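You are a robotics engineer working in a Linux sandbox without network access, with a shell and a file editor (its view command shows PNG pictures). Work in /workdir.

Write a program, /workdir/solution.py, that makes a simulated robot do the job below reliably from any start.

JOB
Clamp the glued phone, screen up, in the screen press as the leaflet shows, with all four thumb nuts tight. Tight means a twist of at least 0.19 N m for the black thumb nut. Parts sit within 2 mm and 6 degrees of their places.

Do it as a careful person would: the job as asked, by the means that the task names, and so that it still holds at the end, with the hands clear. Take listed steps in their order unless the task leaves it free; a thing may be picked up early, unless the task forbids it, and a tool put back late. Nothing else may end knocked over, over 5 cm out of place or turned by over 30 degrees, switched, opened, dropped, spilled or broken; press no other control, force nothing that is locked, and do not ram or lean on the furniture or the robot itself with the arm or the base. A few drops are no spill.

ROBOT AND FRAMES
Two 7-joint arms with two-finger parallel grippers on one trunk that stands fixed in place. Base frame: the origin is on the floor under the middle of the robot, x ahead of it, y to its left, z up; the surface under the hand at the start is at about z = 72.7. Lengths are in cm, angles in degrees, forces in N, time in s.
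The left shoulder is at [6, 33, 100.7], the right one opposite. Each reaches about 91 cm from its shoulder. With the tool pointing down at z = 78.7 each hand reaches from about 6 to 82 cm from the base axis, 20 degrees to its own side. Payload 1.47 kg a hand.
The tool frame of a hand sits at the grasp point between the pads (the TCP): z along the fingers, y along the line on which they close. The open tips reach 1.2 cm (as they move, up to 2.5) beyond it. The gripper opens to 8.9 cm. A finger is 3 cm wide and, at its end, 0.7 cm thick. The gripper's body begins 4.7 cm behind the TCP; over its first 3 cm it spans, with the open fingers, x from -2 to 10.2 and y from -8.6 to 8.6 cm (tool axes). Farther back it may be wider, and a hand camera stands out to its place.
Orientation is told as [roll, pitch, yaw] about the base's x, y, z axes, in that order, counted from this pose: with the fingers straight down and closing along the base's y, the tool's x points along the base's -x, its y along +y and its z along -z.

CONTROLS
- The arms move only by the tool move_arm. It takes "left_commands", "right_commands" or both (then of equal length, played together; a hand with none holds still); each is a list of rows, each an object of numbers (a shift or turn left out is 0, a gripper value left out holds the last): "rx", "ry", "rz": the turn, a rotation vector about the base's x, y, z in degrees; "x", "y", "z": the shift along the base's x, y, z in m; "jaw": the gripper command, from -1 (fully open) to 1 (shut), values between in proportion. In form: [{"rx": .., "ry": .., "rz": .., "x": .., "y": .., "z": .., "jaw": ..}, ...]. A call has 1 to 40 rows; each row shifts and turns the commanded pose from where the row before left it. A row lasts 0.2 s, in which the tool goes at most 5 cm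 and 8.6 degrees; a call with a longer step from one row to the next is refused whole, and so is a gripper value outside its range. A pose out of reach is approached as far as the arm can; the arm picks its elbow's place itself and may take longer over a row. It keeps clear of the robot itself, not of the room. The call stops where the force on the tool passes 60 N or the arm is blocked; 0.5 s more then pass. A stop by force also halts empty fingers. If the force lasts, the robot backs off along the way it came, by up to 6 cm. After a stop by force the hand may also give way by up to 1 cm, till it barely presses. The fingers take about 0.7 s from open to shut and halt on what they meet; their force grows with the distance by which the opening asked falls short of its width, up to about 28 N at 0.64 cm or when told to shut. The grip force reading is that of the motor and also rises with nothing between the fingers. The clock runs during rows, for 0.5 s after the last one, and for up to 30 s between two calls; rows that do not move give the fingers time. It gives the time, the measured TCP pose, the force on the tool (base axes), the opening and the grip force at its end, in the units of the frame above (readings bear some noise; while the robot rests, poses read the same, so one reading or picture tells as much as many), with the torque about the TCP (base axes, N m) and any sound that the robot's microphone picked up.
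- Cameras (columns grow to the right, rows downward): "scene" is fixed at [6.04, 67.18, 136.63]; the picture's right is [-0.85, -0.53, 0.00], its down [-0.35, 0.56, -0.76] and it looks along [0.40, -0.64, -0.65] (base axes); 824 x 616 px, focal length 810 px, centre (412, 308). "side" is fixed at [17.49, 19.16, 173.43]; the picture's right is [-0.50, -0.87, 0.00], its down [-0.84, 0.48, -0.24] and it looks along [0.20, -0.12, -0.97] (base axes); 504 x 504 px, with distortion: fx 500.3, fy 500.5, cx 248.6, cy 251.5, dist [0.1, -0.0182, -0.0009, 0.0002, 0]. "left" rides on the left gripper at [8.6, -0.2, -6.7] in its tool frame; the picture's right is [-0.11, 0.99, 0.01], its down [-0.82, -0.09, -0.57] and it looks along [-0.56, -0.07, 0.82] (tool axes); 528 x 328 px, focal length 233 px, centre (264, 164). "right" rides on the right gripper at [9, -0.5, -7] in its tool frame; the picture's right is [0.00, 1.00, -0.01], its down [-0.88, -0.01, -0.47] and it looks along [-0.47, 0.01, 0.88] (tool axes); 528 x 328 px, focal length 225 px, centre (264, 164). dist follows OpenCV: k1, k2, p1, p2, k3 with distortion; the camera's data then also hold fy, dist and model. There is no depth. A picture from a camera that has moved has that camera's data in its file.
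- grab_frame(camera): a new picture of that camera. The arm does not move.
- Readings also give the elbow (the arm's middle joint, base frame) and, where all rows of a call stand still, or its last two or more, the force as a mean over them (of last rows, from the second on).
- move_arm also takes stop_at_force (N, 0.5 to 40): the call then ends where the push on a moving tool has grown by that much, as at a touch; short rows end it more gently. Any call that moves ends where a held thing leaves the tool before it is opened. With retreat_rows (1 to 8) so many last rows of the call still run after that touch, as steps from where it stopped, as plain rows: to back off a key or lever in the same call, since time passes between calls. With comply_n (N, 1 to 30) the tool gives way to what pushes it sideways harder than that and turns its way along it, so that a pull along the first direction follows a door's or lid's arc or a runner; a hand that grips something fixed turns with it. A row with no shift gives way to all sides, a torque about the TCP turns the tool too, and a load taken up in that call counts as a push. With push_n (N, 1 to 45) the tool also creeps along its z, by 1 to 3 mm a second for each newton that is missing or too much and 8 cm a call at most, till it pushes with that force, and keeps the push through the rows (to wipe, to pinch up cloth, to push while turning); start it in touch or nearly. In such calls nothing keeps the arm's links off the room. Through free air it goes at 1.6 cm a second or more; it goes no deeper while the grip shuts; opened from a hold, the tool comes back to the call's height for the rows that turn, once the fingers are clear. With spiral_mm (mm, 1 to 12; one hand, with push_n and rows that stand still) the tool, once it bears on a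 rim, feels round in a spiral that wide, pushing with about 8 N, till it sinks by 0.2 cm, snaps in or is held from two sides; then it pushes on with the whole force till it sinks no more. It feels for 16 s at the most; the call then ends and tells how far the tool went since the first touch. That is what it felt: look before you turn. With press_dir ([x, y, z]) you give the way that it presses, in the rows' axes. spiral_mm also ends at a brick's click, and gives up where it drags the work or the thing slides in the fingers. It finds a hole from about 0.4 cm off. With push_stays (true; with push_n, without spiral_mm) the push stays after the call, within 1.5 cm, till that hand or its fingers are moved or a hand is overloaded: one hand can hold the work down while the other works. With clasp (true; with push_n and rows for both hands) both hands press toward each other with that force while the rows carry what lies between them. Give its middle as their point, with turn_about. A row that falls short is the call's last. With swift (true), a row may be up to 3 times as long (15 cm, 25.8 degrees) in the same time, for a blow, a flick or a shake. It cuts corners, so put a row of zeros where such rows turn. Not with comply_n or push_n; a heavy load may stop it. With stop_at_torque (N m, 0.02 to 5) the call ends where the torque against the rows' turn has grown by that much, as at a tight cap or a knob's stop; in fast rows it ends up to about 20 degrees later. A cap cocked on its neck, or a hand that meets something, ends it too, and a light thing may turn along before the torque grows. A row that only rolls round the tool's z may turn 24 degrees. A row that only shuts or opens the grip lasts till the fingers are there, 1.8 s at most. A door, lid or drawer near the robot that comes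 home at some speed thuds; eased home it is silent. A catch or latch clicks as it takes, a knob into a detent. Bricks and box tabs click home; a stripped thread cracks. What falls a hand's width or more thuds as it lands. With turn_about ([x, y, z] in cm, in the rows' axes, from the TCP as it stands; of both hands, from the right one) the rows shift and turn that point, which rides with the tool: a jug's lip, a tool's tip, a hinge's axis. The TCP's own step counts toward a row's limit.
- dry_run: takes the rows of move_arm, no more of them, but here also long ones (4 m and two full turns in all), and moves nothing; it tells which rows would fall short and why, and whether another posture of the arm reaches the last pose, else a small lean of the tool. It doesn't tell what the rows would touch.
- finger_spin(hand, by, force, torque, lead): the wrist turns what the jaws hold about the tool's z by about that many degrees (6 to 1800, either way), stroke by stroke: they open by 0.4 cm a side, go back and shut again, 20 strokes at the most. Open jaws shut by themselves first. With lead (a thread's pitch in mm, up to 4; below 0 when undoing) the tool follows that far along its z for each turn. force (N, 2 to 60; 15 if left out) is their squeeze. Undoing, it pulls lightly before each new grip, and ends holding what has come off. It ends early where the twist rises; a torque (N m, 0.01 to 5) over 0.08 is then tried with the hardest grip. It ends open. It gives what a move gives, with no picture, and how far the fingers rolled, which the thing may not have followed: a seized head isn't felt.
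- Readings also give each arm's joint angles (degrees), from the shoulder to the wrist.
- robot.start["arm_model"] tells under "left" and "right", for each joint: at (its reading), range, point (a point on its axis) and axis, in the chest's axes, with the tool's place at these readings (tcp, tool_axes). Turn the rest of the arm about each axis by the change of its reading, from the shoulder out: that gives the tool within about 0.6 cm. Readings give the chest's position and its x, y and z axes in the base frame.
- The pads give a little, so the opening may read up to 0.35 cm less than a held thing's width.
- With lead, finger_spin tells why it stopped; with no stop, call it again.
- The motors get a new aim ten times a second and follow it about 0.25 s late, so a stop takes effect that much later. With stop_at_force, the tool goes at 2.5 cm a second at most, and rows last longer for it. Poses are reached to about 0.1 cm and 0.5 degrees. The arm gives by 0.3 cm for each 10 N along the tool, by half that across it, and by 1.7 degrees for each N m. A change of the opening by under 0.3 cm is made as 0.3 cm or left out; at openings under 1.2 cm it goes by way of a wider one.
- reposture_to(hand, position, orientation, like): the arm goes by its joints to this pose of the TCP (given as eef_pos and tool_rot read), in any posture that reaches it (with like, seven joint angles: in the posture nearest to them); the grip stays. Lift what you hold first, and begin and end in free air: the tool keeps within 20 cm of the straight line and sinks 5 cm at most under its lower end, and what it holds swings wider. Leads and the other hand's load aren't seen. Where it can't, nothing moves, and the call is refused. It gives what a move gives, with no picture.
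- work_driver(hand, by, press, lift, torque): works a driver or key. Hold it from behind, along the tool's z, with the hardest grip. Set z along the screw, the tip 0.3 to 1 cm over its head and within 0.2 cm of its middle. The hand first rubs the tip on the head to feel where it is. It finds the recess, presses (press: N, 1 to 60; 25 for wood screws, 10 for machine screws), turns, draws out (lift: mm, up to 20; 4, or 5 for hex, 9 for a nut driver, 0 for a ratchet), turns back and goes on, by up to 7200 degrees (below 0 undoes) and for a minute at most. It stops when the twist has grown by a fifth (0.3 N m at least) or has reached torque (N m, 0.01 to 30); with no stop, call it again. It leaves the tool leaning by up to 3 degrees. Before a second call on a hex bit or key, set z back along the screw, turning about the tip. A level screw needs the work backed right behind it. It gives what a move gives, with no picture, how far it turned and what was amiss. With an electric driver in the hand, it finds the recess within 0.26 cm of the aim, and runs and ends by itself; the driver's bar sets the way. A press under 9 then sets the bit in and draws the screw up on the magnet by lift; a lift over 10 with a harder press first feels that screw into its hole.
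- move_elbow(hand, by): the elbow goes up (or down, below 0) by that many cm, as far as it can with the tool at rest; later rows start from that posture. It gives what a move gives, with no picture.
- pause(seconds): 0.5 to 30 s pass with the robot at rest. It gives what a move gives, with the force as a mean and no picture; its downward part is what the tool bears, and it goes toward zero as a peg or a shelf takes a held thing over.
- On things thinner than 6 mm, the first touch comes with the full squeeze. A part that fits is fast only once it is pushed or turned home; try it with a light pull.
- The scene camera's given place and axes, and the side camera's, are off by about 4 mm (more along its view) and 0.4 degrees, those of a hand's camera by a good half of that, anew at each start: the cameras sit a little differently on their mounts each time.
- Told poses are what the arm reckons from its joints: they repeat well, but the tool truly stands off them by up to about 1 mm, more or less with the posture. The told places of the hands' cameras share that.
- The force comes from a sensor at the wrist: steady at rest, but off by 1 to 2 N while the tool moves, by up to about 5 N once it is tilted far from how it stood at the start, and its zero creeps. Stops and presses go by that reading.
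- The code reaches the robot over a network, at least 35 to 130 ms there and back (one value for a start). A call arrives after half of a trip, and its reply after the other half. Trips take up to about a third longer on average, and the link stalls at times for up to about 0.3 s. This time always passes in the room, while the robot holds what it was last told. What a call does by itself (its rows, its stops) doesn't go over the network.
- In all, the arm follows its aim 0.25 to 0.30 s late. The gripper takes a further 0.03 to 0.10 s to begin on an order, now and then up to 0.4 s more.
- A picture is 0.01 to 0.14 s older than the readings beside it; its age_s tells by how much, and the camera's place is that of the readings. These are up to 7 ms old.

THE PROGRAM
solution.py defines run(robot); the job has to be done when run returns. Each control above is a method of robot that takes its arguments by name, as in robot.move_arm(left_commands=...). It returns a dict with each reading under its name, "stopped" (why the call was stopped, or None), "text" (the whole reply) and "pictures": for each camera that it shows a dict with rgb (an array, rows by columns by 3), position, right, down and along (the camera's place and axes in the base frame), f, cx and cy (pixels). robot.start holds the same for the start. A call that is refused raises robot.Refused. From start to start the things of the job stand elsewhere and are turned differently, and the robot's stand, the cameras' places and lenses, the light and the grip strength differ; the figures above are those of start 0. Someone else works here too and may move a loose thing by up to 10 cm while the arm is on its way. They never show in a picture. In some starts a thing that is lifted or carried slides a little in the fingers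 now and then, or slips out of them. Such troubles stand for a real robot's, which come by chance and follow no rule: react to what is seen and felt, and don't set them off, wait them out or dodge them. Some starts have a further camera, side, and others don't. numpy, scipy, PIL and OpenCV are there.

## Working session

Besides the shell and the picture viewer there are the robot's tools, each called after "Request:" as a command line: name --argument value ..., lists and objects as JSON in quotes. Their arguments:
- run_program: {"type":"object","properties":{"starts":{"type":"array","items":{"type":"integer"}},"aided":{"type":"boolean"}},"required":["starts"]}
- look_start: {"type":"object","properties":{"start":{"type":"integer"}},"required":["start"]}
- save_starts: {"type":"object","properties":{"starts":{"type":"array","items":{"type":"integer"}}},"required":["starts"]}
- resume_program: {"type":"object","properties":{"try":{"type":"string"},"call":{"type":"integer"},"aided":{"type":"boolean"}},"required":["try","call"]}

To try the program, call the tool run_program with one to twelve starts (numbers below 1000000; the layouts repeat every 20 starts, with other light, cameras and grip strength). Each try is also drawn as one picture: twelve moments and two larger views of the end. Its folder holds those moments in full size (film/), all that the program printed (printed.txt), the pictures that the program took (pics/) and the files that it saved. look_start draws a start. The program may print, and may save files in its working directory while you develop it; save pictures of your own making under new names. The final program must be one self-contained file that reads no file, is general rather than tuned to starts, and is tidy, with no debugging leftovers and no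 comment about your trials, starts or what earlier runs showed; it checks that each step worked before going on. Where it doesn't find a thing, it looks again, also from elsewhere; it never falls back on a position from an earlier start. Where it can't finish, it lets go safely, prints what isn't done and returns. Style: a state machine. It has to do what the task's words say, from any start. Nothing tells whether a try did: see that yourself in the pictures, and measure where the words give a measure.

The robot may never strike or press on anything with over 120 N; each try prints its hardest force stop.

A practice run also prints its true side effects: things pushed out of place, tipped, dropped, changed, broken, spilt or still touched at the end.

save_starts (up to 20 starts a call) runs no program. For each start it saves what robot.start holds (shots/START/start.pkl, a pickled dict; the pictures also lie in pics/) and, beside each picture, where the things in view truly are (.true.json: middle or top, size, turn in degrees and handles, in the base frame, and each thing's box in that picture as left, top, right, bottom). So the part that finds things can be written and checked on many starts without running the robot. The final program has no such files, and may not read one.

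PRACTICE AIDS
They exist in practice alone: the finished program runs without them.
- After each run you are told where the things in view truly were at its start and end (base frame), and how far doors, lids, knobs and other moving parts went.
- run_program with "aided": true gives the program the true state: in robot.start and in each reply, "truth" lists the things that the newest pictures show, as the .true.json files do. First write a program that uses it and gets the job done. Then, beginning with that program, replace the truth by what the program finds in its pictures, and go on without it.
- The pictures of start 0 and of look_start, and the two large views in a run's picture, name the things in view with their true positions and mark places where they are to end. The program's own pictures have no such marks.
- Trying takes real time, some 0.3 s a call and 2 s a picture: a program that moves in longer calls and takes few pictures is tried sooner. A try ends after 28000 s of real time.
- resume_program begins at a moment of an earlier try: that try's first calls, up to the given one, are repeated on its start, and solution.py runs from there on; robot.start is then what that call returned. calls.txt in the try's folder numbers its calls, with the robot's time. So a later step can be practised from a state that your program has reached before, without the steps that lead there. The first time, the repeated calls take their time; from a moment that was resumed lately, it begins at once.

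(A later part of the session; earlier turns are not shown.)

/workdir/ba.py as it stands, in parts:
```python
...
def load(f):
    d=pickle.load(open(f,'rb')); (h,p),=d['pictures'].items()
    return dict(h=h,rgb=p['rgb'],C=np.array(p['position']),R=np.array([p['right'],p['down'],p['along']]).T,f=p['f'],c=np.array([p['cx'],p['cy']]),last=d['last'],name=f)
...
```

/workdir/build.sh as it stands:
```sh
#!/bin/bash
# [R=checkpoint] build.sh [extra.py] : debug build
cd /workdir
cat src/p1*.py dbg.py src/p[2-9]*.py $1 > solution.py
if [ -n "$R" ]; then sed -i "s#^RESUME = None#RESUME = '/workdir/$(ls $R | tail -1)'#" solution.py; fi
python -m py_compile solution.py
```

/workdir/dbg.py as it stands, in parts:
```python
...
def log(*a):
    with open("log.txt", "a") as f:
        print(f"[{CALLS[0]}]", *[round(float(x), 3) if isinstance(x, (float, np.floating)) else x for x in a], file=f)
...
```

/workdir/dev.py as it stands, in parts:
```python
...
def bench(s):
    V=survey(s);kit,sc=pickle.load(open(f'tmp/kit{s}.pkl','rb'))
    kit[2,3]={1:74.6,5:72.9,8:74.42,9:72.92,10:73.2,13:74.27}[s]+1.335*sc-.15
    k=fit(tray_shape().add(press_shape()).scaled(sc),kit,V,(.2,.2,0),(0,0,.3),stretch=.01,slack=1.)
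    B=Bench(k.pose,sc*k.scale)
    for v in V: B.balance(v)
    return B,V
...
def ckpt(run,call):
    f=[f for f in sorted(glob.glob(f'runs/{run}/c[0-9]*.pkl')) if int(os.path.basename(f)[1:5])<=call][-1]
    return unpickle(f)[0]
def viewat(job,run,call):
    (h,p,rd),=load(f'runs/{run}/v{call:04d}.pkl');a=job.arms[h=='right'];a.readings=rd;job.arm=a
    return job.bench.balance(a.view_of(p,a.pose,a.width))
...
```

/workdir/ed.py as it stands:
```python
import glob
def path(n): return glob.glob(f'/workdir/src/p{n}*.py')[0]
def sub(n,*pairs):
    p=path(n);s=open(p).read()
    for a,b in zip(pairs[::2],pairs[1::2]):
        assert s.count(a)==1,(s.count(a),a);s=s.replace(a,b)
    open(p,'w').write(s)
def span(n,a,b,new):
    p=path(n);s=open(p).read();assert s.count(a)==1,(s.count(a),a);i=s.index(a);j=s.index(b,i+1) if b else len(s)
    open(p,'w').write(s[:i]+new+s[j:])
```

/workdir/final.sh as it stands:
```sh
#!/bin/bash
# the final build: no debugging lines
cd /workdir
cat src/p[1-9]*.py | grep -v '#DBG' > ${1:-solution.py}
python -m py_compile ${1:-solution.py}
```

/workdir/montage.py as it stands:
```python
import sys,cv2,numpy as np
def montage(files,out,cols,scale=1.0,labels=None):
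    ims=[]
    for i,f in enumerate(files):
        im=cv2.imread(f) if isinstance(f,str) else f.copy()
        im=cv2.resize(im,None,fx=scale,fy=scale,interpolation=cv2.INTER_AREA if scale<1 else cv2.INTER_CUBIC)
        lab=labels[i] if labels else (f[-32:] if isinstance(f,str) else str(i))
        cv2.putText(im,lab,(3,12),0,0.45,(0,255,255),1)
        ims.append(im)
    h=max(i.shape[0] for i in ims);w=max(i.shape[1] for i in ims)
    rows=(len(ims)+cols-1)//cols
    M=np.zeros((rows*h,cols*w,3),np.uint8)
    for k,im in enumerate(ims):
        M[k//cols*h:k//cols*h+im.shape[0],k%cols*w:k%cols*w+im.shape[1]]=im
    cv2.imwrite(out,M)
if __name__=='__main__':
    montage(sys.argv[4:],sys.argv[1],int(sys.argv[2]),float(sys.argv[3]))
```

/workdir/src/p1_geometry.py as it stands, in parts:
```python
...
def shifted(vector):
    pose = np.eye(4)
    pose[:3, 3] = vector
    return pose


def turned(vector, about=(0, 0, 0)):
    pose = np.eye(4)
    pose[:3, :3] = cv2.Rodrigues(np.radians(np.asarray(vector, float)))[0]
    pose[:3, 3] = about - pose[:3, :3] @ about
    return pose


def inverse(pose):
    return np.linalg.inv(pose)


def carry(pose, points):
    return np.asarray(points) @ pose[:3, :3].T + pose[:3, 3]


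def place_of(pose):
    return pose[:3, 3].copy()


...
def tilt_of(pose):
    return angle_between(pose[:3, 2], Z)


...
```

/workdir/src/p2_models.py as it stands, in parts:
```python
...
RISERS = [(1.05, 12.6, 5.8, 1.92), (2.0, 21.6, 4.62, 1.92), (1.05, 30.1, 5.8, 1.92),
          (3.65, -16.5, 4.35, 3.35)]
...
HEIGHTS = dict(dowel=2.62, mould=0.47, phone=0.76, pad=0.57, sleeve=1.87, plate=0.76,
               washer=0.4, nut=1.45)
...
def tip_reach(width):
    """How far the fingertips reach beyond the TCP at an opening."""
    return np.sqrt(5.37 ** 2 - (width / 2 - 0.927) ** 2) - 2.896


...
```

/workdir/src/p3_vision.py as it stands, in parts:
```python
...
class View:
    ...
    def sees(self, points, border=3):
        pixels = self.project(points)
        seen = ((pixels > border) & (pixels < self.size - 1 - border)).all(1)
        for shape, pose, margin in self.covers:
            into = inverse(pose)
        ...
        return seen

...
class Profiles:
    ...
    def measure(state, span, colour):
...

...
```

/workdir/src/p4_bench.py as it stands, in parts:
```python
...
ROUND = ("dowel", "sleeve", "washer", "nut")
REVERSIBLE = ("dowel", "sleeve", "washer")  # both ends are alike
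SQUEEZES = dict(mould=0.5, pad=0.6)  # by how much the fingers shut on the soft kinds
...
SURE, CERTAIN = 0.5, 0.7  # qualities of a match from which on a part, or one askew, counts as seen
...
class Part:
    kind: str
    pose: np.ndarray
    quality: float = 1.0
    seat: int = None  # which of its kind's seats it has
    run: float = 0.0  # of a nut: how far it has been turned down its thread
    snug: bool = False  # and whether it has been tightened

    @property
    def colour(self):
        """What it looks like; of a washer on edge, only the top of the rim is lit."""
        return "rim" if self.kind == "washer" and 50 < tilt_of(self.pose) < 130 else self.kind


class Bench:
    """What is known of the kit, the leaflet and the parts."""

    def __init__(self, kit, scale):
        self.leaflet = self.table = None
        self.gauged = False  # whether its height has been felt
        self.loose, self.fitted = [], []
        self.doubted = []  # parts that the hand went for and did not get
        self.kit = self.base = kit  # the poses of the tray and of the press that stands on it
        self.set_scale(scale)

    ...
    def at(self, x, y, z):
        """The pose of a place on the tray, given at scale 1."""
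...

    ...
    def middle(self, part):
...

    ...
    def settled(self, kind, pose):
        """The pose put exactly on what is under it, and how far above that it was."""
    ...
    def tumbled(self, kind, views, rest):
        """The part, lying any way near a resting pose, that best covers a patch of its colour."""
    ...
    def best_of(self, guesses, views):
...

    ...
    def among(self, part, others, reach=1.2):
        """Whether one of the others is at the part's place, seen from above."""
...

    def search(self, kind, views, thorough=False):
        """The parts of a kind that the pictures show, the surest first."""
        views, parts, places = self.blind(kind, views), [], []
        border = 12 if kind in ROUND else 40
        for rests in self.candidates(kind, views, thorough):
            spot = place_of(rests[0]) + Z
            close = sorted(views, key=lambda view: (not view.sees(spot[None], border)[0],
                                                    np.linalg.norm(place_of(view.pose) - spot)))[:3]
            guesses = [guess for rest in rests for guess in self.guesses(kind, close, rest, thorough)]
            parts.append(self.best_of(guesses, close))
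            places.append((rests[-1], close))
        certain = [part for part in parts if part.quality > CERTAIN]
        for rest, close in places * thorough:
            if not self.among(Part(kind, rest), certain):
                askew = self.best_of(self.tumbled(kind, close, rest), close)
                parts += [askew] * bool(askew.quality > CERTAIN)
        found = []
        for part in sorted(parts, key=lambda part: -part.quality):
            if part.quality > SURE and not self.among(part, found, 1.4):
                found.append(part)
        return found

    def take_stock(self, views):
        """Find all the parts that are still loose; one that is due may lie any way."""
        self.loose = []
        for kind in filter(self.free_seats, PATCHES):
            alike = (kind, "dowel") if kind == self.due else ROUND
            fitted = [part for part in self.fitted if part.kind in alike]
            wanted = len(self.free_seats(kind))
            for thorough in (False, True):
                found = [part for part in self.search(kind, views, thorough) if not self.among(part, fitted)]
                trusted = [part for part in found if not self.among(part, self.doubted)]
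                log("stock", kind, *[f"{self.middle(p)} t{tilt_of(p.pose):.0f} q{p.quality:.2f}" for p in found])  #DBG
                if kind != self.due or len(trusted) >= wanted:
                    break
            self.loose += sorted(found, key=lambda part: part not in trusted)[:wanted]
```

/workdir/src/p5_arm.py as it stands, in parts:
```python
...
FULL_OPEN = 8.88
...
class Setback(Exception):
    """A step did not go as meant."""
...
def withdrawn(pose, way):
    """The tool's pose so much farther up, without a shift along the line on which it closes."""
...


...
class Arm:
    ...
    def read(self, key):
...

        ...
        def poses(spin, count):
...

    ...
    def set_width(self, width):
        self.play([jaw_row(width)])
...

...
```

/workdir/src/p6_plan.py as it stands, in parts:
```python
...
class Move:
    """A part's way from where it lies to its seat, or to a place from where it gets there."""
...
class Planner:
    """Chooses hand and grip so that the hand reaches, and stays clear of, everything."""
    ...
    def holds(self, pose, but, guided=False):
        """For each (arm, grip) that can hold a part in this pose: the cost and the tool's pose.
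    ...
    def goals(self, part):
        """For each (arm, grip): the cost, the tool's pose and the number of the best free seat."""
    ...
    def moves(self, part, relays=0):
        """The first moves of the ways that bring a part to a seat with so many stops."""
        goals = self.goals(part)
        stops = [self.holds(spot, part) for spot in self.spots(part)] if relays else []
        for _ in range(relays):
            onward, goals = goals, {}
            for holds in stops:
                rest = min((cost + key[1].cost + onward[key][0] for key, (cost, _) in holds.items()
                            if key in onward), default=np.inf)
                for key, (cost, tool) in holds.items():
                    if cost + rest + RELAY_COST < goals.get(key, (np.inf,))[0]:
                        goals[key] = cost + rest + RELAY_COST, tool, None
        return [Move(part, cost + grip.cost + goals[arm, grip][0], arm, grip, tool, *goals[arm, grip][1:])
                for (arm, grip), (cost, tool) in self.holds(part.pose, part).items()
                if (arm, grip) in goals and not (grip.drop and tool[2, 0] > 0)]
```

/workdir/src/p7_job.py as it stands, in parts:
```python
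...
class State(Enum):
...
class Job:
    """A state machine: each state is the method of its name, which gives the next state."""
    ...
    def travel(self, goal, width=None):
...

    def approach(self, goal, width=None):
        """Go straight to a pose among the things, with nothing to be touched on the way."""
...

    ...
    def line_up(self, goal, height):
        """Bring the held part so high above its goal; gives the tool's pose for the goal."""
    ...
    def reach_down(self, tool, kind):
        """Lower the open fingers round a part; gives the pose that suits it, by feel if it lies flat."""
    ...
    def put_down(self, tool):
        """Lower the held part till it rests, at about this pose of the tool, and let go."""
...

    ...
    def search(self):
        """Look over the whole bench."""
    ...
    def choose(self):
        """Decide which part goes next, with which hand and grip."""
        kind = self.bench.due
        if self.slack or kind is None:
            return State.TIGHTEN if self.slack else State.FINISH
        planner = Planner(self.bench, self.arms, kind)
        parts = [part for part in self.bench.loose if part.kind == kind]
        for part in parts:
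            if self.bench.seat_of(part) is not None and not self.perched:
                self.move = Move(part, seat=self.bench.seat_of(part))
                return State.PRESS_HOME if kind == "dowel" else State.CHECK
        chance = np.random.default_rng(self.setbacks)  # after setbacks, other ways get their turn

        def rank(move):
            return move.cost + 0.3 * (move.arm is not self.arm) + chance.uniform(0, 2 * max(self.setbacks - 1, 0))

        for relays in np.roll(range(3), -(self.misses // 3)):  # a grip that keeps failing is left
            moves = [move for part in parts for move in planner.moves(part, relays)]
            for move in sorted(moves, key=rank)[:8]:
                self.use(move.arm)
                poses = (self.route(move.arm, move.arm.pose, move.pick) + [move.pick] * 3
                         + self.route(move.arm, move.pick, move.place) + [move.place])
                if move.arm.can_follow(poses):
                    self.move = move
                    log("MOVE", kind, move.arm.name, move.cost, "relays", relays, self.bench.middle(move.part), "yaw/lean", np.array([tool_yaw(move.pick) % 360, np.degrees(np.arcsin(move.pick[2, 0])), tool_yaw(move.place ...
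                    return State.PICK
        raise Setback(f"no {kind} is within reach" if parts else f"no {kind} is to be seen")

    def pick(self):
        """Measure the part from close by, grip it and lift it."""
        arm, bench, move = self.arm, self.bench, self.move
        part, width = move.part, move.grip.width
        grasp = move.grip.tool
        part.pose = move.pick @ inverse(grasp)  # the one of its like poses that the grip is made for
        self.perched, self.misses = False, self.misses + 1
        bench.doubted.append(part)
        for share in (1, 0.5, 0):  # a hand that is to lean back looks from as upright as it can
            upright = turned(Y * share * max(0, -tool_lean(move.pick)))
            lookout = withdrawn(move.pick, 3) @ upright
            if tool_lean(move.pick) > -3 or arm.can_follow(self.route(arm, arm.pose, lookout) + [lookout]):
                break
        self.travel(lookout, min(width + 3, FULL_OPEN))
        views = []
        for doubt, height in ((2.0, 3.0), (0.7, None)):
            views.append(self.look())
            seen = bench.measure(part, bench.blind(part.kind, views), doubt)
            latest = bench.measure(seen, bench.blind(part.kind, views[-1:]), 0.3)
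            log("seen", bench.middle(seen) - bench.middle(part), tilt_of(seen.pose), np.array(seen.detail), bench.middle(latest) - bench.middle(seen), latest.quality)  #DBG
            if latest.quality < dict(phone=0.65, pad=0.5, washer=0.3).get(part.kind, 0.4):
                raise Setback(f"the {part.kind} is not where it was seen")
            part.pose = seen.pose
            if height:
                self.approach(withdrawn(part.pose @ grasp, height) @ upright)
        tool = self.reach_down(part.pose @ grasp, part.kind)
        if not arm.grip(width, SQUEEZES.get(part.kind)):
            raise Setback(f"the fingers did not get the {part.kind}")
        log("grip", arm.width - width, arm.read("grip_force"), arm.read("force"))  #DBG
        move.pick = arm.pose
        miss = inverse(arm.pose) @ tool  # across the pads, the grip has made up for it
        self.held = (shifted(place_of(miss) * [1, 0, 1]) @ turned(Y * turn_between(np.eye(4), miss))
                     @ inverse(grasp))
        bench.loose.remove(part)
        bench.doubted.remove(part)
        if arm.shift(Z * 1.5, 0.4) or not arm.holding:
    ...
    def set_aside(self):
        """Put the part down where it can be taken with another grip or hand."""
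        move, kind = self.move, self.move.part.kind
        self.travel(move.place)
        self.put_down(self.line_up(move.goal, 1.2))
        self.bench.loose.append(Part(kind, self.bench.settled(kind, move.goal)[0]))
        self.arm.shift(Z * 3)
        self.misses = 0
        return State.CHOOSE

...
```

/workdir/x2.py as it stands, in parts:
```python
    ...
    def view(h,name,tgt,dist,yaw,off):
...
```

View /workdir/tmp/m.png

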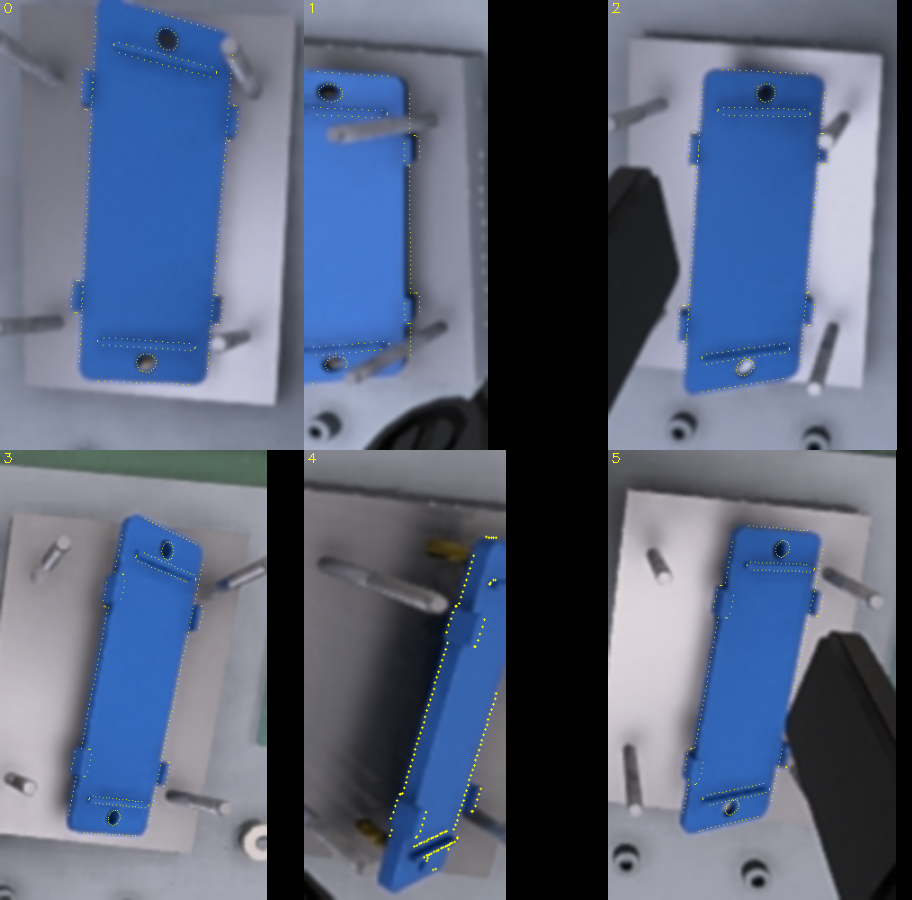

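```bash
cd /workdir && cat > e63.py <<'E'
from ed import *
sub(6,'''    seat: int = None

    @property
    def goal(self):
        return self.place @ inverse(self.grip.tool)
''','''    seat: int = None
    leaning: bool = False  # whether the grip is for the part's stand-in

    @property
    def goal(self):
        return self.place @ inverse(self.grip.tool)

    @property
    def target(self):
        """The pose and the width of what the fingers go for."""
        return stand_in(self.part, self.grip.width) if self.leaning else (self.part.pose, self.grip.width)


def stand_in(part, width):
    """Pose and width of the level part for which fingers take one that leans on a long edge."""
    roll, height = np.arcsin(part.pose[2, 1]), HEIGHTS[part.kind]
    across = width * np.cos(roll) + height * abs(np.sin(roll))
    rise = 0.1 + tip_reach(across) - tip_reach(width) - width * abs(np.sin(roll)) / 2
    return part.pose @ turned(-X * np.degrees(roll)) @ shifted([0, -height * np.sin(roll) / 2, rise]), across
''','''        return [Move(part, cost + grip.cost + goals[arm, grip][0], arm, grip, tool, *goals[arm, grip][1:])
                for (arm, grip), (cost, tool) in self.holds(part.pose, part).items()
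                if (arm, grip) in goals and not (grip.drop and tool[2, 0] > 0)]
''','''        poses = {False: part.pose}
        if relays and self.kind in FLAT and 0.03 < abs(part.pose[2, 1]) < 0.8:  # set down, it falls flat
            poses[True] = stand_in(part, self.width)[0]
        return [Move(part, cost + grip.cost + 3 * leaning + goals[arm, grip][0], arm, grip, tool,
                     *goals[arm, grip][1:], leaning)
                for leaning, pose in poses.items()
                for (arm, grip), (cost, tool) in self.holds(pose, part).items()
                if (arm, grip) in goals and not (grip.drop and tool[2, 0] > 0)]
''')
sub(4,'''REVERSIBLE = ''','''FLAT = ("mould", "phone", "pad")
REVERSIBLE = ''',
'''                trusted = [part for part in found if not self.among(part, self.doubted)]
''','''                trusted = [part for part in found if not self.among(part, self.doubted)
                           and (kind not in FLAT or part.quality > CERTAIN)]
''')
sub(7,'''        part, width = move.part, move.grip.width
        grasp = move.grip.tool
        part.pose = move.pick @ inverse(grasp)  # the one of its like poses that the grip is made for
''','''        part, grasp, (pose, width) = move.part, move.grip.tool, move.target
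        part.pose = part.pose @ inverse(pose) @ move.pick @ inverse(grasp)  # of its like poses, the grip's
''','''            part.pose = seen.pose
            if height:
                self.approach(withdrawn(part.pose @ grasp, height) @ upright)
        tool = self.reach_down(part.pose @ grasp, part.kind)
''','''            part.pose = seen.pose
            pose, width = move.target
            if height:
                self.approach(withdrawn(pose @ grasp, height) @ upright)
        tool = self.reach_down(pose @ grasp, part.kind)
''','''        self.put_down(self.line_up(move.goal, 1.2))
''','''        self.put_down(move.place if move.leaning else self.line_up(move.goal, 1.2))
''','''"seat", move.seat)  #DBG''','''"seat", move.seat, "LEANING" * move.leaning)  #DBG''')
E
python e63.py && cat > t91.py <<'E'
exec(open('dev.py').read())
run='061_start240'
for lo,hi in ((190,210),(211,232),(233,255)):
    job=ckpt(run,hi);B=job.bench
    V=[viewat(job,run,int(os.path.basename(f)[1:5])) for f in sorted(glob.glob(f'runs/{run}/v0*.pkl')) if lo<int(os.path.basename(f)[1:5])<=hi]
    B.loose=[p for p in B.loose if p.kind!='mould']
    t=time.time();F=B.search('mould',V,True);print(time.time()-t)
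    for p in F:
        for i in range(4):
            print(hi,B.middle(p),tilt_of(p.pose).round(),p.quality.round(2),np.array(p.detail),B.settled('mould',p.pose)[1].round(2))
            spot=place_of(p.pose)
            close=sorted(V,key=lambda view:(not view.sees(spot[None],40)[0],np.linalg.norm(place_of(view.pose)-spot)))[:3]
            p=B.measure(p,close)
    B.loose.append(F[0])
    P=Planner(B,job.arms,'mould')
    for r in (0,1):
        t=time.time();M=P.moves(F[0],r);print(r,len(M),time.time()-t,[(m.arm.name,round(m.cost,1),m.leaning,carry(inverse(B.kit),place_of(m.goal))) for m in sorted(M,key=lambda m:m.cost)[:2]])
E
python t91.py
```

```text
10.551137447357178
210 [49.9  -0.39 76.31] 26.0 0.77 [0.87 0.84] 0.0
210 [49.9  -0.39 76.31] 26.0 0.75 [0.87 0.84] 0.0
210 [49.9  -0.39 76.31] 26.0 0.75 [0.87 0.84] 0.0
210 [49.9  -0.39 76.31] 26.0 0.75 [0.87 0.84] 0.0
0 0 0.032877206802368164 []
1 24 0.09636950492858887 [('left', np.float64(11.2), True, array([ 1.05, 12.57, -0.56])), ('right', np.float64(12.1), True, array([ 1.05, 12.57, -0.56]))]
8.231051206588745
232 [49.88 -0.39 76.4 ] 26.0 0.82 [0.91 0.82] 0.0
232 [49.88 -0.39 76.39] 26.0 0.82 [0.91 0.82] 0.0
232 [49.88 -0.39 76.39] 26.0 0.82 [0.9  0.82] 0.0
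232 [49.88 -0.39 76.39] 26.0 0.82 [0.91 0.82] 0.0
0 0 0.02664923667907715 []
1 24 0.08031845092773438 [('left', np.float64(11.2), True, array([ 1.05, 12.57, -0.56])), ('right', np.float64(12.1), True, array([ 1.05, 12.57, -0.56]))]
9.235509634017944
255 [50.05 -0.35 75.54] 22.0 0.77 [0.88 0.82] -0.56
255 [49.9  -0.32 76.38] 27.0 0.82 [0.91 0.82] 0.0
255 [49.9  -0.32 76.38] 27.0 0.82 [0.91 0.82] 0.0
255 [49.9  -0.32 76.38] 27.0 0.82 [0.91 0.82] 0.0
0 0 0.029018878936767578 []
1 0 0.08278465270996094 []
```

```bash
cd /workdir && cat > e64.py <<'E'
from ed import *
sub(4,'''                askew = self.best_of(self.tumbled(kind, close, rest), close)
''','''                askew = self.best_of(self.tumbled(kind, close, rest), close)
                askew = max(askew, self.measure(askew, close), key=lambda part: part.quality)
''')
E
python e64.py; cat x_stop.py x_fall.py; cat lg.sh sm.sh
```

```text
_choose = Job.choose
def choose(self):
    return State.END if self.bench.due == STOP_AT else _choose(self)
Job.choose = choose


# test only: lay one nut on its side, one upside down and a washer on edge
def test_grips(kind, scale):
    tip = tip_reach(WIDTHS[kind] * scale) + SKIN
    def by_corner(x, height, lean):
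        return tool_pose([x, 0, height], 180, lean) @ shifted([1.5 if lean >= 0 else -1.5, 0, -tip])
    if kind == "washer":
        return [Grip(by_corner(1.55, -0.65, -28), WIDTHS[kind] * scale, 0, 0)]
    return [Grip(by_corner(1.3, 0.2, -28), WIDTHS[kind] * scale, 0, 0), Grip(inverse(turned(Z * 180) @ lying(kind, scale)) @ by_corner(1.95, 0, -28), WIDTHS[kind] * scale, 0, 0)]

def upset(self, kind, source, target, rng):
    bench = self.bench
    planner = Planner(bench, self.arms, kind)
    planner.grips = [g for g in planner.grips if not g.upright and g.cost > 4.7 and g.cost < 4.9 and kind == "nut"] + test_grips(kind, bench.scale)
    moves = []
    for part in [p for p in bench.loose if p.kind == kind and abs(tilt_of(p.pose) - source) < 5][::-1][:(1 if source else 4)]:
        obstacles, cloud = bench.obstacles(part), bench.shapes[kind].cloud
        box = np.r_[bench.shapes[kind].middle, np.ptp(cloud, axis=0) / 2][None]
        H = planner.holds(part.pose, part)
        for _ in range(200 if H else 0):
            pose = bench.at(rng.uniform(-20, 4), rng.uniform(-26, 12), 0) @ turned(Z * rng.uniform(0, 360))
            pose[2, 3] = floor = bench.ground(place_of(pose)[None])[0]
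            if np.ptp(bench.ground(place_of(pose) + compass(8) * 2)) > 0.01 or floor > bench.kit[2, 3] - 0.1: continue
            pose = pose @ target(kind, bench.scale)
            if gap_to(box, carry(inverse(pose), obstacles[obstacles[:, 2] > floor + 0.05])) < 1: continue
            there = planner.holds(pose, part)
            if len(STEPS) == 3 and not any(g in (planner.grips[1], planner.grips[3]) and c < 4 for (_, g), (c, _) in there.items()): continue
            for key, (cost, tool) in there.items():
                if key in H: moves.append(Move(part, cost + H[key][0] + key[1].cost, *key, H[key][1], tool, None))
    for move in sorted(moves, key=lambda m: m.cost)[:8]:
        self.use(move.arm)
        poses = (self.route(move.arm, move.arm.pose, move.pick) + [move.pick] * 3 + self.route(move.arm, move.pick, move.place) + [move.place])
        if move.arm.can_follow(poses):
            self.move = move
            log("UPSET", kind, source, target.__name__, move.arm.name, move.cost, bench.middle(move.part), "to", bench.middle(Part(kind, move.goal)), move.goal[:3, 2], tool_lean(move.pick))
            return True
    log("UPSET none", kind, source, len(moves))

STEPS = [("nut", 0, lying), ("nut", 90, overturned), ("nut", 0, lying), ("washer", 0, lying)]
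LOOKS, GO_ON = [0], True
_choose = Job.choose
def choose(self):
    while STEPS:
        if upset(self, *STEPS.pop(0), np.random.default_rng(len(STEPS) + int(self.bench.kit[0, 3] * 100))):
            return State.PICK
    if LOOKS:
        self.setbacks = LOOKS.pop(0)
        return State.SEARCH
    return _choose(self) if GO_ON else State.END
Job.choose = choose
#!/bin/bash
d=${1:-$(ls /workdir/runs | tail -1)}
grep -v "STATE\|the force on the tool changed" /workdir/runs/$d/log.txt | sed 's/; the commanded pose.*//; s/  */ /g; s/\[ /[/g; s/ \]/]/g' | cut -c1-190
#!/bin/bash
# summary of the last (or given) batch
n=${1:-$(ls /workdir/runs | tail -1 | cut -c1-3)}
for d in /workdir/runs/${n}_*; do echo "== $(basename $d) $(grep STATE $d/log.txt | sed -n '1p;$p' | tr '\n' ' ')"; grep "SETBACK\|SLID\|dry" $d/log.txt | cut -c1-150; done
```

```bash
cd /workdir && cat > x_drop.py <<'E'


# test only: let flat parts fall on their way
MAX_SETBACKS = 8
DROPS = dict(mould=[0.9, 0.75, 0.55, 0.3, 0.15], phone=[0.9, 0.7, 0.5, 0.2], pad=[0.93, 0.8, 0.65, 0.2])
STOP_AT = "sleeve"
_inspect, _choose = Job.inspect, Job.choose
def inspect(self):
    move = self.move
    if not DROPS.get(move.part.kind):
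        return _inspect(self)
    share = DROPS[move.part.kind].pop(0)
    home = self.bench.at(*RISERS[dict(mould=0, phone=1, pad=2, plate=3)[move.part.kind]][:2], 0)
    self.travel(shifted((1 - share) * (place_of(home) - place_of(self.bench.base))) @ move.place)
    log("DROP", move.part.kind, share)
    self.arm.set_width(FULL_OPEN)
    self.held, self.setbacks, self.misses = None, 0, 0
    raise Setback("dropped for a test")
def choose(self):
    return State.END if self.bench.due == STOP_AT else _choose(self)
Job.inspect, Job.choose = inspect, choose
E
R='runs/061_start240/c0210_CHOOSE*' ./build.sh x_drop.py
```

```text
(no output)
```

Request:
resume_program --try "061_start240" --call 210

```text
start 240: the simulator could not run this start; take another
```

```bash
cd /workdir; ls runs | tail -4; d=$(ls runs | tail -1); ls runs/$d | head -20; ./lg.sh $d 2>/dev/null | grep -v "stock [^m]" | tail -30; df -h /workdir | tail -1; du -sh runs; free -m | head -2
```

```text
061_start240
061_start246
061_start258
062_start240
printed.txt
solution.py
/dev/vda        252G   19G   63G  24% /
18G	runs
               total        used        free      shared  buff/cache   available
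Mem:            3983         283        3729          13         189        3700
```

```bash
cd /workdir && cat runs/062_start240/printed.txt | tail -5; for r in 061_start246 061_start258; do grep "MOVE mould" runs/$r/log.txt | head -1 | cut -c1-60; ls runs/$r | grep CHOOSE | head -5 | tr '\n' ' '; done
```

```text
[138] MOVE mould right 0.108 relays 0 [60.28  3.37 74.8 ] ya
c0070_CHOOSE.pkl c0101_CHOOSE.pkl c0137_CHOOSE.pkl c0165_CHOOSE.pkl c0290_CHOOSE.pkl [198] MOVE mould right 0.419 relays 0 [49.12  5.66 75.65] ya
c0069_CHOOSE.pkl c0098_CHOOSE.pkl c0135_CHOOSE.pkl c0162_CHOOSE.pkl c0197_CHOOSE.pkl 
```

```bash
cd /workdir && R='runs/061_start246/c0137_CHOOSE*' ./build.sh x_drop.py
```

```text
(no output)
```

Request:
resume_program --try "061_start246" --call 137

```text
start 246: the program ran to its end; ended at 886 s after 230 calls; force stops 0; side effects: none; picture: runs/063_start246/film.png
truly, at the start (base frame, cm): brass dowel middle [42.3, 10.3, 75.2], turned 64.0 degrees; brass dowel middle [56.9, -35.7, 75.2], turned -67.0 degrees; blue mould middle [60.1, 3.3, 75.1], turned 89.0 degrees; glued phone middle [60.1, 12.5, 75.1], turned 88.0 degrees; foam pad middle [59.7, 20.3, 75.0], turned -92.0 degrees; clear pressure plate middle [60.5, -25.6, 76.2], turned 89.0 degrees; red stop sleeve middle [40.4, 20.2, 74.1], turned 15.0 degrees; white washer middle [49.4, -21.0, 74.9], turned 96.0 degrees; red stop sleeve middle [69.1, -13.3, 74.8], turned 52.0 degrees; white washer middle [49.2, -27.1, 74.9], turned -92.0 degrees; red stop sleeve middle [44.3, 0.7, 74.8], turned 166.0 degrees; white washer middle [49.1, -33.2, 74.9], turned -108.0 degrees; red stop sleeve middle [49.4, 24.3, 74.8], turned -115.0 degrees; white washer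 middle [48.9, -39.4, 74.9], turned 77.0 degrees; black thumb nut middle [40.8, -15.9, 74.6], turned 147.0 degrees; black thumb nut middle [41.3, -24.1, 74.6], turned 60.0 degrees
truly, at the end (base frame, cm): brass dowel middle [65.0, -10.7, 75.7], turned 48.0 degrees; brass dowel middle [50.7, -10.3, 75.7], turned -37.0 degrees; blue mould middle [57.9, -7.7, 78.2], turned 88.0 degrees; glued phone middle [60.1, 12.5, 75.1], turned 88.0 degrees; foam pad middle [59.7, 20.3, 75.0], turned -92.0 degrees; clear pressure plate middle [60.5, -25.6, 76.2], turned 89.0 degrees; red stop sleeve middle [40.4, 20.2, 74.1], turned 15.0 degrees; white washer middle [49.4, -21.0, 74.9], turned 96.0 degrees; red stop sleeve middle [69.1, -13.2, 74.8], turned 52.0 degrees; white washer middle [49.2, -27.1, 74.9], turned -92.0 degrees; red stop sleeve middle [44.3, 0.7, 74.8], turned 166.0 degrees; white washer middle [49.1, -33.2, 74.9], turned -108.0 degrees; red stop sleeve middle [49.4, 24.3, 74.8], turned -115.0 degrees; white washer middle [48.9, -39.4, 74.9], turned 77.0 degrees; black thumb nut middle [40.8, -15.9, 74.6], turned 147.0 degrees; black thumb nut middle [41.3, -24.1, 74.6], turned 60.0 degrees
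inspect: dropped for a test
inspect: dropped for a test
choose: no mould is to be seen
choose: no mould is within reach
choose: no mould is within reach
choose: no mould is within reach
choose: no mould is within reach
choose: no mould is within reach
choose: no mould is within reach
Not done: 1 x mould to fit, 1 x phone to fit, 1 x pad to fit, 4 x sleeve to fit, 1 x plate to fit, 4 x washer to fit, 4 x nut to fit.
```

```bash
cd /workdir; ./lg.sh 063_start246 | grep -v "stock [^m]\|again\|tuck" | tail -50; ls runs/063_start246 | grep "^v" | tail -10 | tr '\n' ' '
```

```text
[138] MOVE mould right 0.108 relays 0 [60.28 3.37 74.8] yaw/lean [179. 0. 178. 0.] seat 0 
[140] seen [-0.17 -0.14 0.] 0.0 [0.92 0.87] [0. -0. 0.] 0.853
[142] seen [0.05 -0.01 0.] 0.0 [0.89 0.87] [-0.03 0. 0.] 0.784
[144] down [-0.01 -0.09 0.03] False
[146] grip -0.328 4.1 [-0.2 0.2 2.4]
[148] DROP mould 0.9
[149] SETBACK dropped for a test 
[172] stock mould
[172] stock mould [58. -9.07 76.77] t24 q0.81
[175] MOVE mould right 11.226 relays 1 [58. -9.07 76.77] yaw/lean [178. -1. 178. 0.] seat None LEANING
[177] seen [-0.08 -0.09 -0.03] 24.872 [0.89 0.84] [-0. 0. 0.] 0.79
[179] seen [0.02 -0.01 -0.] 24.831 [0.84 0.85] [-0.02 -0. -0.] 0.687
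[181] down [-0.07 -0. -0.14] False
[183] grip -0.315 4.7 [-0.8 -0.1 2.]
[188] put down [0.06 -0.03 -0.63]
[191] MOVE mould right 0.111 relays 0 [59.34 2.35 74.8] yaw/lean [178. 0. 178. 0.] seat 0 
[193] seen [0.07 -0.09 0.] 0.0 [0.97 0.87] [-0. 0. 0.] 0.946
[195] seen [0. -0. 0.] 0.0 [0.92 0.87] [-0.01 0. 0.] 0.762
[197] down [0.08 -0.06 -0.01] False
[199] grip -0.358 5.2 [-0.1 -0.6 0.9]
[201] DROP mould 0.75
[202] SETBACK dropped for a test 
[225] stock mould
[225] stock mould
[225] SETBACK no mould is to be seen 
[248] stock mould
[248] stock mould [58.07 -7.57 78.03] t57 q0.84
[248] SETBACK no mould is within reach 
[271] stock mould
[271] stock mould [58.08 -7.56 78.04] t57 q0.74
[271] SETBACK no mould is within reach 
[294] stock mould
[294] stock mould [58.12 -7.55 78.04] t57 q0.77
[294] SETBACK no mould is within reach 
[317] stock mould
[317] stock mould [58.08 -7.56 78.03] t57 q0.82
[317] SETBACK no mould is within reach 
[340] stock mould
[340] stock mould [58.08 -7.55 78.06] t57 q0.74
[340] SETBACK no mould is within reach 
[363] stock mould
[363] stock mould [58.12 -7.55 78.05] t57 q0.78
[363] SETBACK no mould is within reach 
v0338.pkl v0340.pkl v0346.pkl v0348.pkl v0350.pkl v0352.pkl v0356.pkl v0358.pkl v0360.pkl v0363.pkl 
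```

```bash
cd /workdir && cp -r src src_bak12 && ./final.sh && python unused.py solution.py; grep -n "DBG\|log(\|pickle\|open(\|\.detail" solution.py; wc -l solution.py; cp solution.py final_064.py
```

```text
unused method Job survey
unused method Job gauge
unused method Job choose
unused method Job set_aside
unused method Job inspect
unused method Job insert
unused method Job press_home
unused method Job straighten
unused method Job bed
unused method Job check
unused method Job tighten
unused method Job recover
unused method Job finish
459:    r, g, b = np.moveaxis(np.log((colours + 8) / (grey + 8)).astype(np.float32), -1, 0)
2245 solution.py
```

Request:
run_program --starts '[300,318]'

```text
start 300: the program ran to its end; ended at 1711 s after 935 calls; force stops 0; side effects: none; picture: runs/064_start300/film.png
truly, at the start (base frame, cm): brass dowel middle [40.8, 18.8, 74.8], turned 30.0 degrees; brass dowel middle [33.8, -16.8, 74.8], turned -158.0 degrees; blue mould middle [52.1, 14.2, 74.7], turned -86.0 degrees; glued phone middle [51.9, 22.0, 74.7], turned 90.0 degrees; foam pad middle [51.0, 30.6, 74.6], turned -90.0 degrees; clear pressure plate middle [54.8, -14.7, 75.7], turned 90.0 degrees; red stop sleeve middle [31.2, 4.5, 73.7], turned 5.0 degrees; white washer middle [41.9, -9.9, 74.5], turned 89.0 degrees; red stop sleeve middle [35.5, 20.7, 74.4], turned -158.0 degrees; white washer middle [41.9, -15.8, 74.5], turned 88.0 degrees; red stop sleeve middle [34.5, 37.0, 73.7], turned -9.0 degrees; white washer middle [41.8, -21.9, 74.5], turned -89.0 degrees; red stop sleeve middle [33.8, 28.3, 74.4], turned -11.0 degrees; white washer middle [41.8, -27.9, 74.5], turned -99.0 degrees; black thumb nut middle [33.8, -11.4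, 74.2], turned -125.0 degrees; black thumb nut middle [46.8, -27.5, 74.2], turned 166.0 degrees
truly, at the end (base frame, cm): brass dowel middle [42.8, 0.4, 75.3], turned 41.0 degrees; brass dowel middle [56.7, -0.8, 75.3], turned -140.0 degrees; blue mould middle [49.7, -0.2, 75.2], turned -95.0 degrees; glued phone middle [49.7, -0.2, 75.7], turned -95.0 degrees; foam pad middle [49.7, -0.2, 76.4], turned -94.0 degrees; clear pressure plate middle [49.8, -0.2, 78.2], turned 86.0 degrees; red stop sleeve middle [43.9, -4.4, 75.8], turned -43.0 degrees; white washer middle [55.8, 4.0, 77.7], turned 40.0 degrees; red stop sleeve middle [55.0, -5.3, 75.8], turned 95.0 degrees; white washer middle [43.9, -4.3, 77.7], turned 95.0 degrees; red stop sleeve middle [55.8, 4.0, 75.8], turned -117.0 degrees; white washer middle [55.1, -5.3, 77.7], turned -129.0 degrees; red stop sleeve middle [44.6, 4.9, 75.8], turned -90.0 degrees; white washer middle [44.6, 4.9, 77.7], turned -118.0 degrees; black thumb nut middle [44.6, 4.9, 78.6], turned 157.0 degrees; black thumb nut middle [55.0, -5.3, 78.6], turned 107.0 degrees
The phone is clamped.

start 318: the program ran to its end; ended at 1724 s after 944 calls; force stops 0; side effects: none; picture: runs/064_start318/film.png
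truly, at the start (base frame, cm): brass dowel middle [54.6, -22.8, 75.9], turned -17.0 degrees; brass dowel middle [36.1, 1.1, 75.9], turned -136.0 degrees; blue mould middle [48.9, 5.6, 75.7], turned 66.0 degrees; glued phone middle [51.5, 13.2, 75.7], turned -108.0 degrees; foam pad middle [52.5, 23.2, 75.6], turned -97.0 degrees; clear pressure plate middle [48.7, -37.8, 76.3], turned 148.0 degrees; red stop sleeve middle [55.5, -17.3, 75.5], turned -37.0 degrees; white washer middle [38.4, -17.3, 75.5], turned 96.0 degrees; red stop sleeve middle [30.8, 8.4, 74.7], turned 19.0 degrees; white washer middle [37.7, -23.4, 75.5], turned -113.0 degrees; red stop sleeve middle [59.9, 0.9, 75.5], turned 150.0 degrees; white washer middle [37.0, -29.5, 75.5], turned 106.0 degrees; red stop sleeve middle [41.7, 29.6, 74.7], turned -67.0 degrees; white washer middle [36.2, -35.7, 75.5], turned 78.0 degrees; black thumb nut middle [30.6, -26.7, 75.3], turned -87.0 degrees; black thumb nut middle [36.7, -40.4, 75.3], turned 3.0 degrees
truly, at the end (base frame, cm): brass dowel middle [54.9, -8.2, 76.4], turned 28.0 degrees; blue mould middle [47.8, -7.5, 76.3], turned 84.0 degrees; glued phone middle [47.9, -7.4, 76.8], turned -96.0 degrees; foam pad middle [47.8, -7.4, 77.5], turned -97.0 degrees; clear pressure plate middle [47.9, -7.4, 79.4], turned 83.0 degrees; red stop sleeve middle [53.0, -12.9, 76.9], turned -33.0 degrees; white washer middle [42.7, -2.0, 78.9], turned 125.0 degrees; red stop sleeve middle [41.5, -11.6, 76.9], turned -28.0 degrees; white washer middle [54.1, -3.2, 78.9], turned -142.0 degrees; red stop sleeve middle [54.1, -3.4, 76.9], turned 91.0 degrees; white washer middle [41.6, -11.5, 78.9], turned 61.0 degrees; red stop sleeve middle [42.6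, -2.0, 76.9], turned -142.0 degrees; white washer middle [53.1, -12.8, 78.9], turned 33.0 degrees; black thumb nut middle [54.1, -3.3, 79.8], turned 162.0 degrees; black thumb nut middle [53.0, -12.8, 79.8], turned 178.0 degrees; black thumb nut middle [42.6, -2.0, 79.8], turned -132.0 degrees
choose: no nut is within reach
The phone is clamped.
```

```bash
cd /workdir; ls runs/064_start318 runs/064_start318/film; ls runs/064_start318/pics | wc -l; ls runs/064_start318/pics | tail -3; cat last.py | head -30
```

```text
runs/064_start318:
calls.txt
film
film.png
pics
printed.txt
solution.py

runs/064_start318/film:
00_0s.png
01_57s.png
02_110s.png
03_170s.png
04_264s.png
05_406s.png
06_623s.png
07_810s.png
08_1002s.png
09_1171s.png
10_1450s.png
11_1724s.png
280
932_right.png
979_right.json
979_right.png
import sys,glob,pickle,cv2
from montage import montage
d=sys.argv[1];F=sorted(glob.glob(f'runs/{d}/v*.pkl'))
if len(sys.argv)>3 or int(sys.argv[2])>0: F=[f for f in F if str(int(f[-8:-4])) in sys.argv[2:]]
else: F=F[int(sys.argv[2]):]
montage([list(pickle.load(open(f,'rb'))['pictures'].values())[0]['rgb'][...,::-1] for f in F],'tmp/m.png',2 if len(F)<5 else 3,1.4 if len(F)<3 else 1.0,[f[-8:-4] for f in F])
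```

View /workdir/runs/064_start318/film.png

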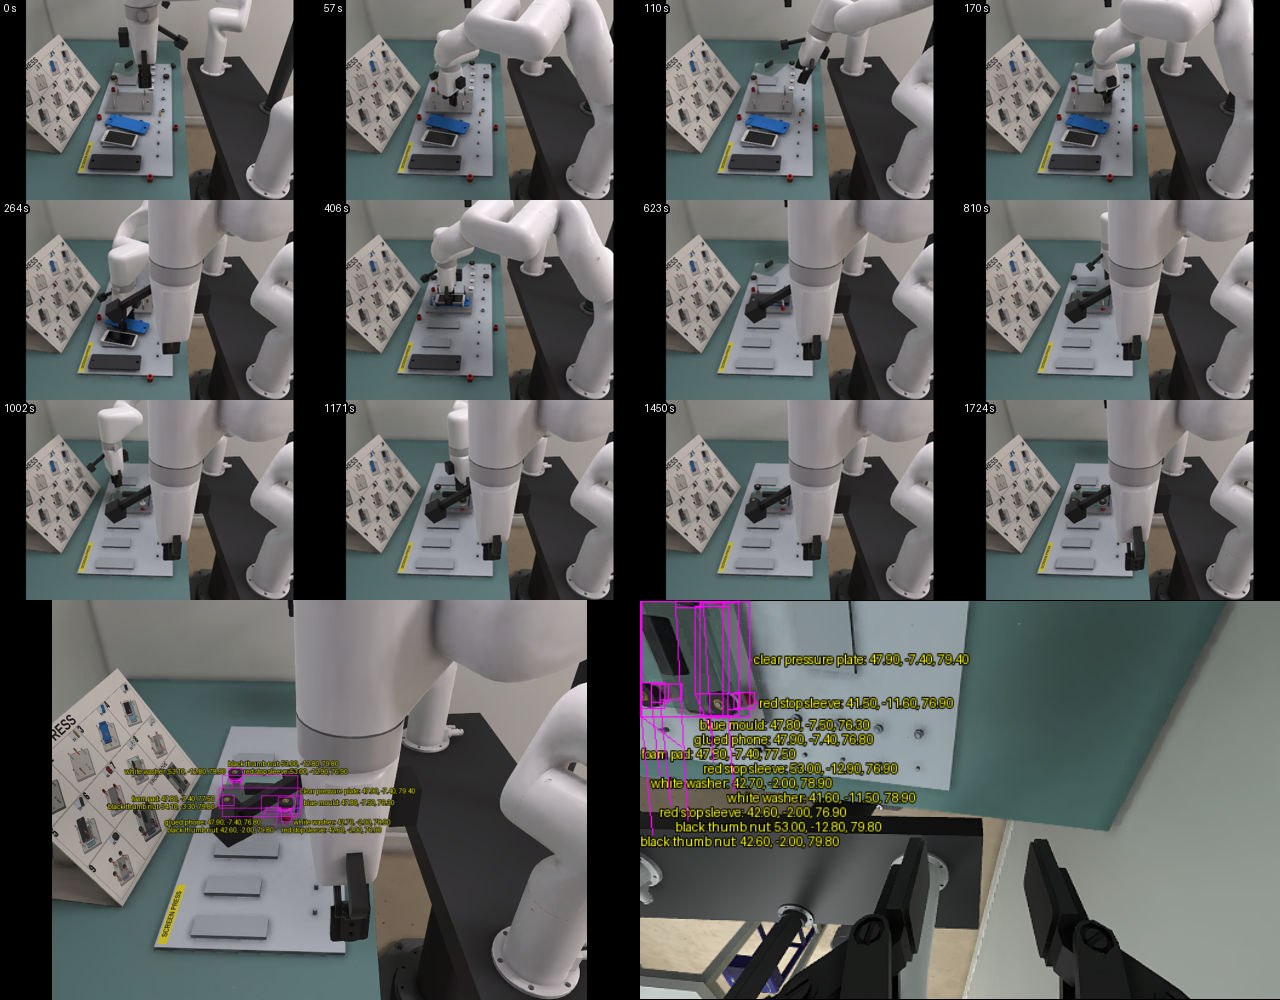

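```bash
cd /workdir && cat > t92.py <<'E'
# crops round a base-frame point from a try's pictures: t92.py RUN x y z from to count [half]
import sys,glob,json,cv2,numpy as np,os
from montage import montage
run=sys.argv[1];P=np.array(list(map(float,sys.argv[2:5])));lo,hi,n=map(int,sys.argv[5:8]);half=float(sys.argv[8]) if len(sys.argv)>8 else 4
out=[]
for f in sorted(glob.glob(f'runs/{run}/pics/*.json'),key=lambda f:int(os.path.basename(f).split('_')[0])):
    c=int(os.path.basename(f).split('_')[0])
    if not lo<=c<=hi: continue
    d=json.load(open(f));q=np.array([d['right'],d['down'],d['along']])@(P-d['position'])
    im=cv2.imread(f[:-4]+'png');u=(q[:2]/q[2]*d['f']+[d['cx'],d['cy']]).astype(int);h=int(half*d['f']/q[2])
    if q[2]>0 and 5<u[0]<im.shape[1]-5 and 5<u[1]<im.shape[0]-5:
        out.append((cv2.resize(cv2.getRectSubPix(im,(2*h,2*h),(float(u[0]),float(u[1]))),(220,220),interpolation=cv2.INTER_CUBIC),str(c)))
out=[out[i] for i in np.unique(np.linspace(0,len(out)-1,n).astype(int))]
montage([o[0] for o in out],'tmp/m.png',5,1.0,[o[1] for o in out])
E
python t92.py 064_start318 40.8 -6.7 77.7 330 990 10 6
```

```text
(no output)
```

View /workdir/tmp/m.png

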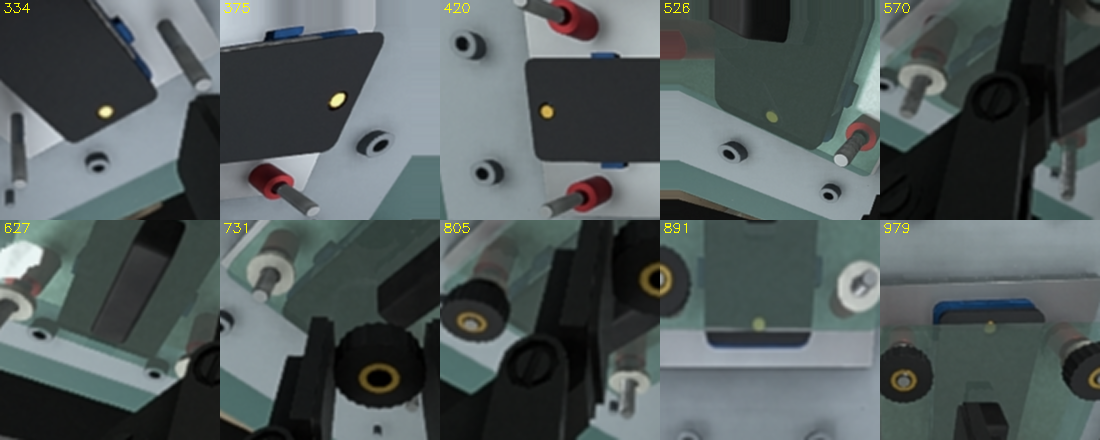

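```bash
cd /workdir && cat > t93.py <<'E'
import glob,re
for f in sorted(glob.glob('runs/0[3-6]*/log.txt')):
    kind=state=None;L=open(f).read().split('\n')
    if any('DROP' in l or 'UPSET' in l for l in L): continue
    for i,l in enumerate(L):
        if ' MOVE ' in l: kind=l.split()[2]
        if 'STATE' in l: state=l.split()[2]
        if 'SETBACK' in l and kind in('mould','phone','pad','plate') and re.search('left the|not seen in the fingers|did not come up',l):
            st=[x for x in L[i:i+40] if 'stock '+kind in x][:2]
            st=[re.findall(r't\d+ q[\d.]+',x)[:1] for x in st]
            print(f.split('/')[1],kind,state,l.split('SETBACK')[1][:34],st[-1:] )
E
python t93.py
```

```text
032_start13 mould PICK  the mould did not come up  [['t0 q0.88']]
034_start14 pad PICK  the pad did not come up  [['t0 q0.78']]
034_start4 phone PICK  the phone did not come up  [['t0 q0.73']]
034_start5 pad INSERT  the pad is not seen in the finger [['t0 q0.96']]
034_start8 pad PICK  the pad did not come up  [['t0 q0.89']]
036_start101 pad INSERT  the pad is not seen in the finger [['t3 q0.52']]
036_start107 phone PICK  the phone did not come up  [['t0 q1.00']]
041_start121 phone SET_ASIDE  stopped in row 9 (left hand): the [['t0 q0.79']]
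041_start121 phone PICK  the phone did not come up  [['t0 q0.95']]
041_start121 pad INSERT  the pad is not seen in the finger [['t6 q0.80']]
041_start121 pad INSERT  the pad is not seen in the finger [['t6 q0.80']]
041_start139 pad INSERT  the pad is not seen in the finger [['t0 q0.92']]
041_start139 pad INSERT  the pad is not seen in the finger [['t0 q0.92']]
046_start163 mould INSERT  stopped in row 8 (left hand): the [['t5 q0.78']]
046_start173 phone INSERT  stopped in row 4 (left hand): the [['t0 q0.99']]
047_start200 phone INSPECT  stopped in row 15 (left hand): th [['t4 q0.94']]
047_start202 mould PICK  the mould did not come up  [['t0 q0.82']]
047_start202 mould PICK  the mould did not come up  [['t0 q0.82']]
047_start212 pad INSERT  the pad is not seen in the finger [['t27 q0.75']]
047_start215 mould INSERT  stopped in row 6 (right hand): th [['t24 q0.84']]
047_start218 mould PICK  the mould did not come up  [['t0 q0.71']]
047_start218 mould PICK  the mould did not come up  [['t0 q0.81']]
047_start218 mould PICK  the mould did not come up  [['t0 q0.81']]
051_start228 phone INSPECT  stopped in row 23 (right hand): t [['t0 q0.94']]
061_start240 mould INSERT  stopped in row 4 (left hand): the [[]]
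061_start240 mould INSPECT  stopped in row 4 (right hand): th [['t26 q0.77']]
061_start258 phone PICK  the phone did not come up  [['t0 q1.00']]
```

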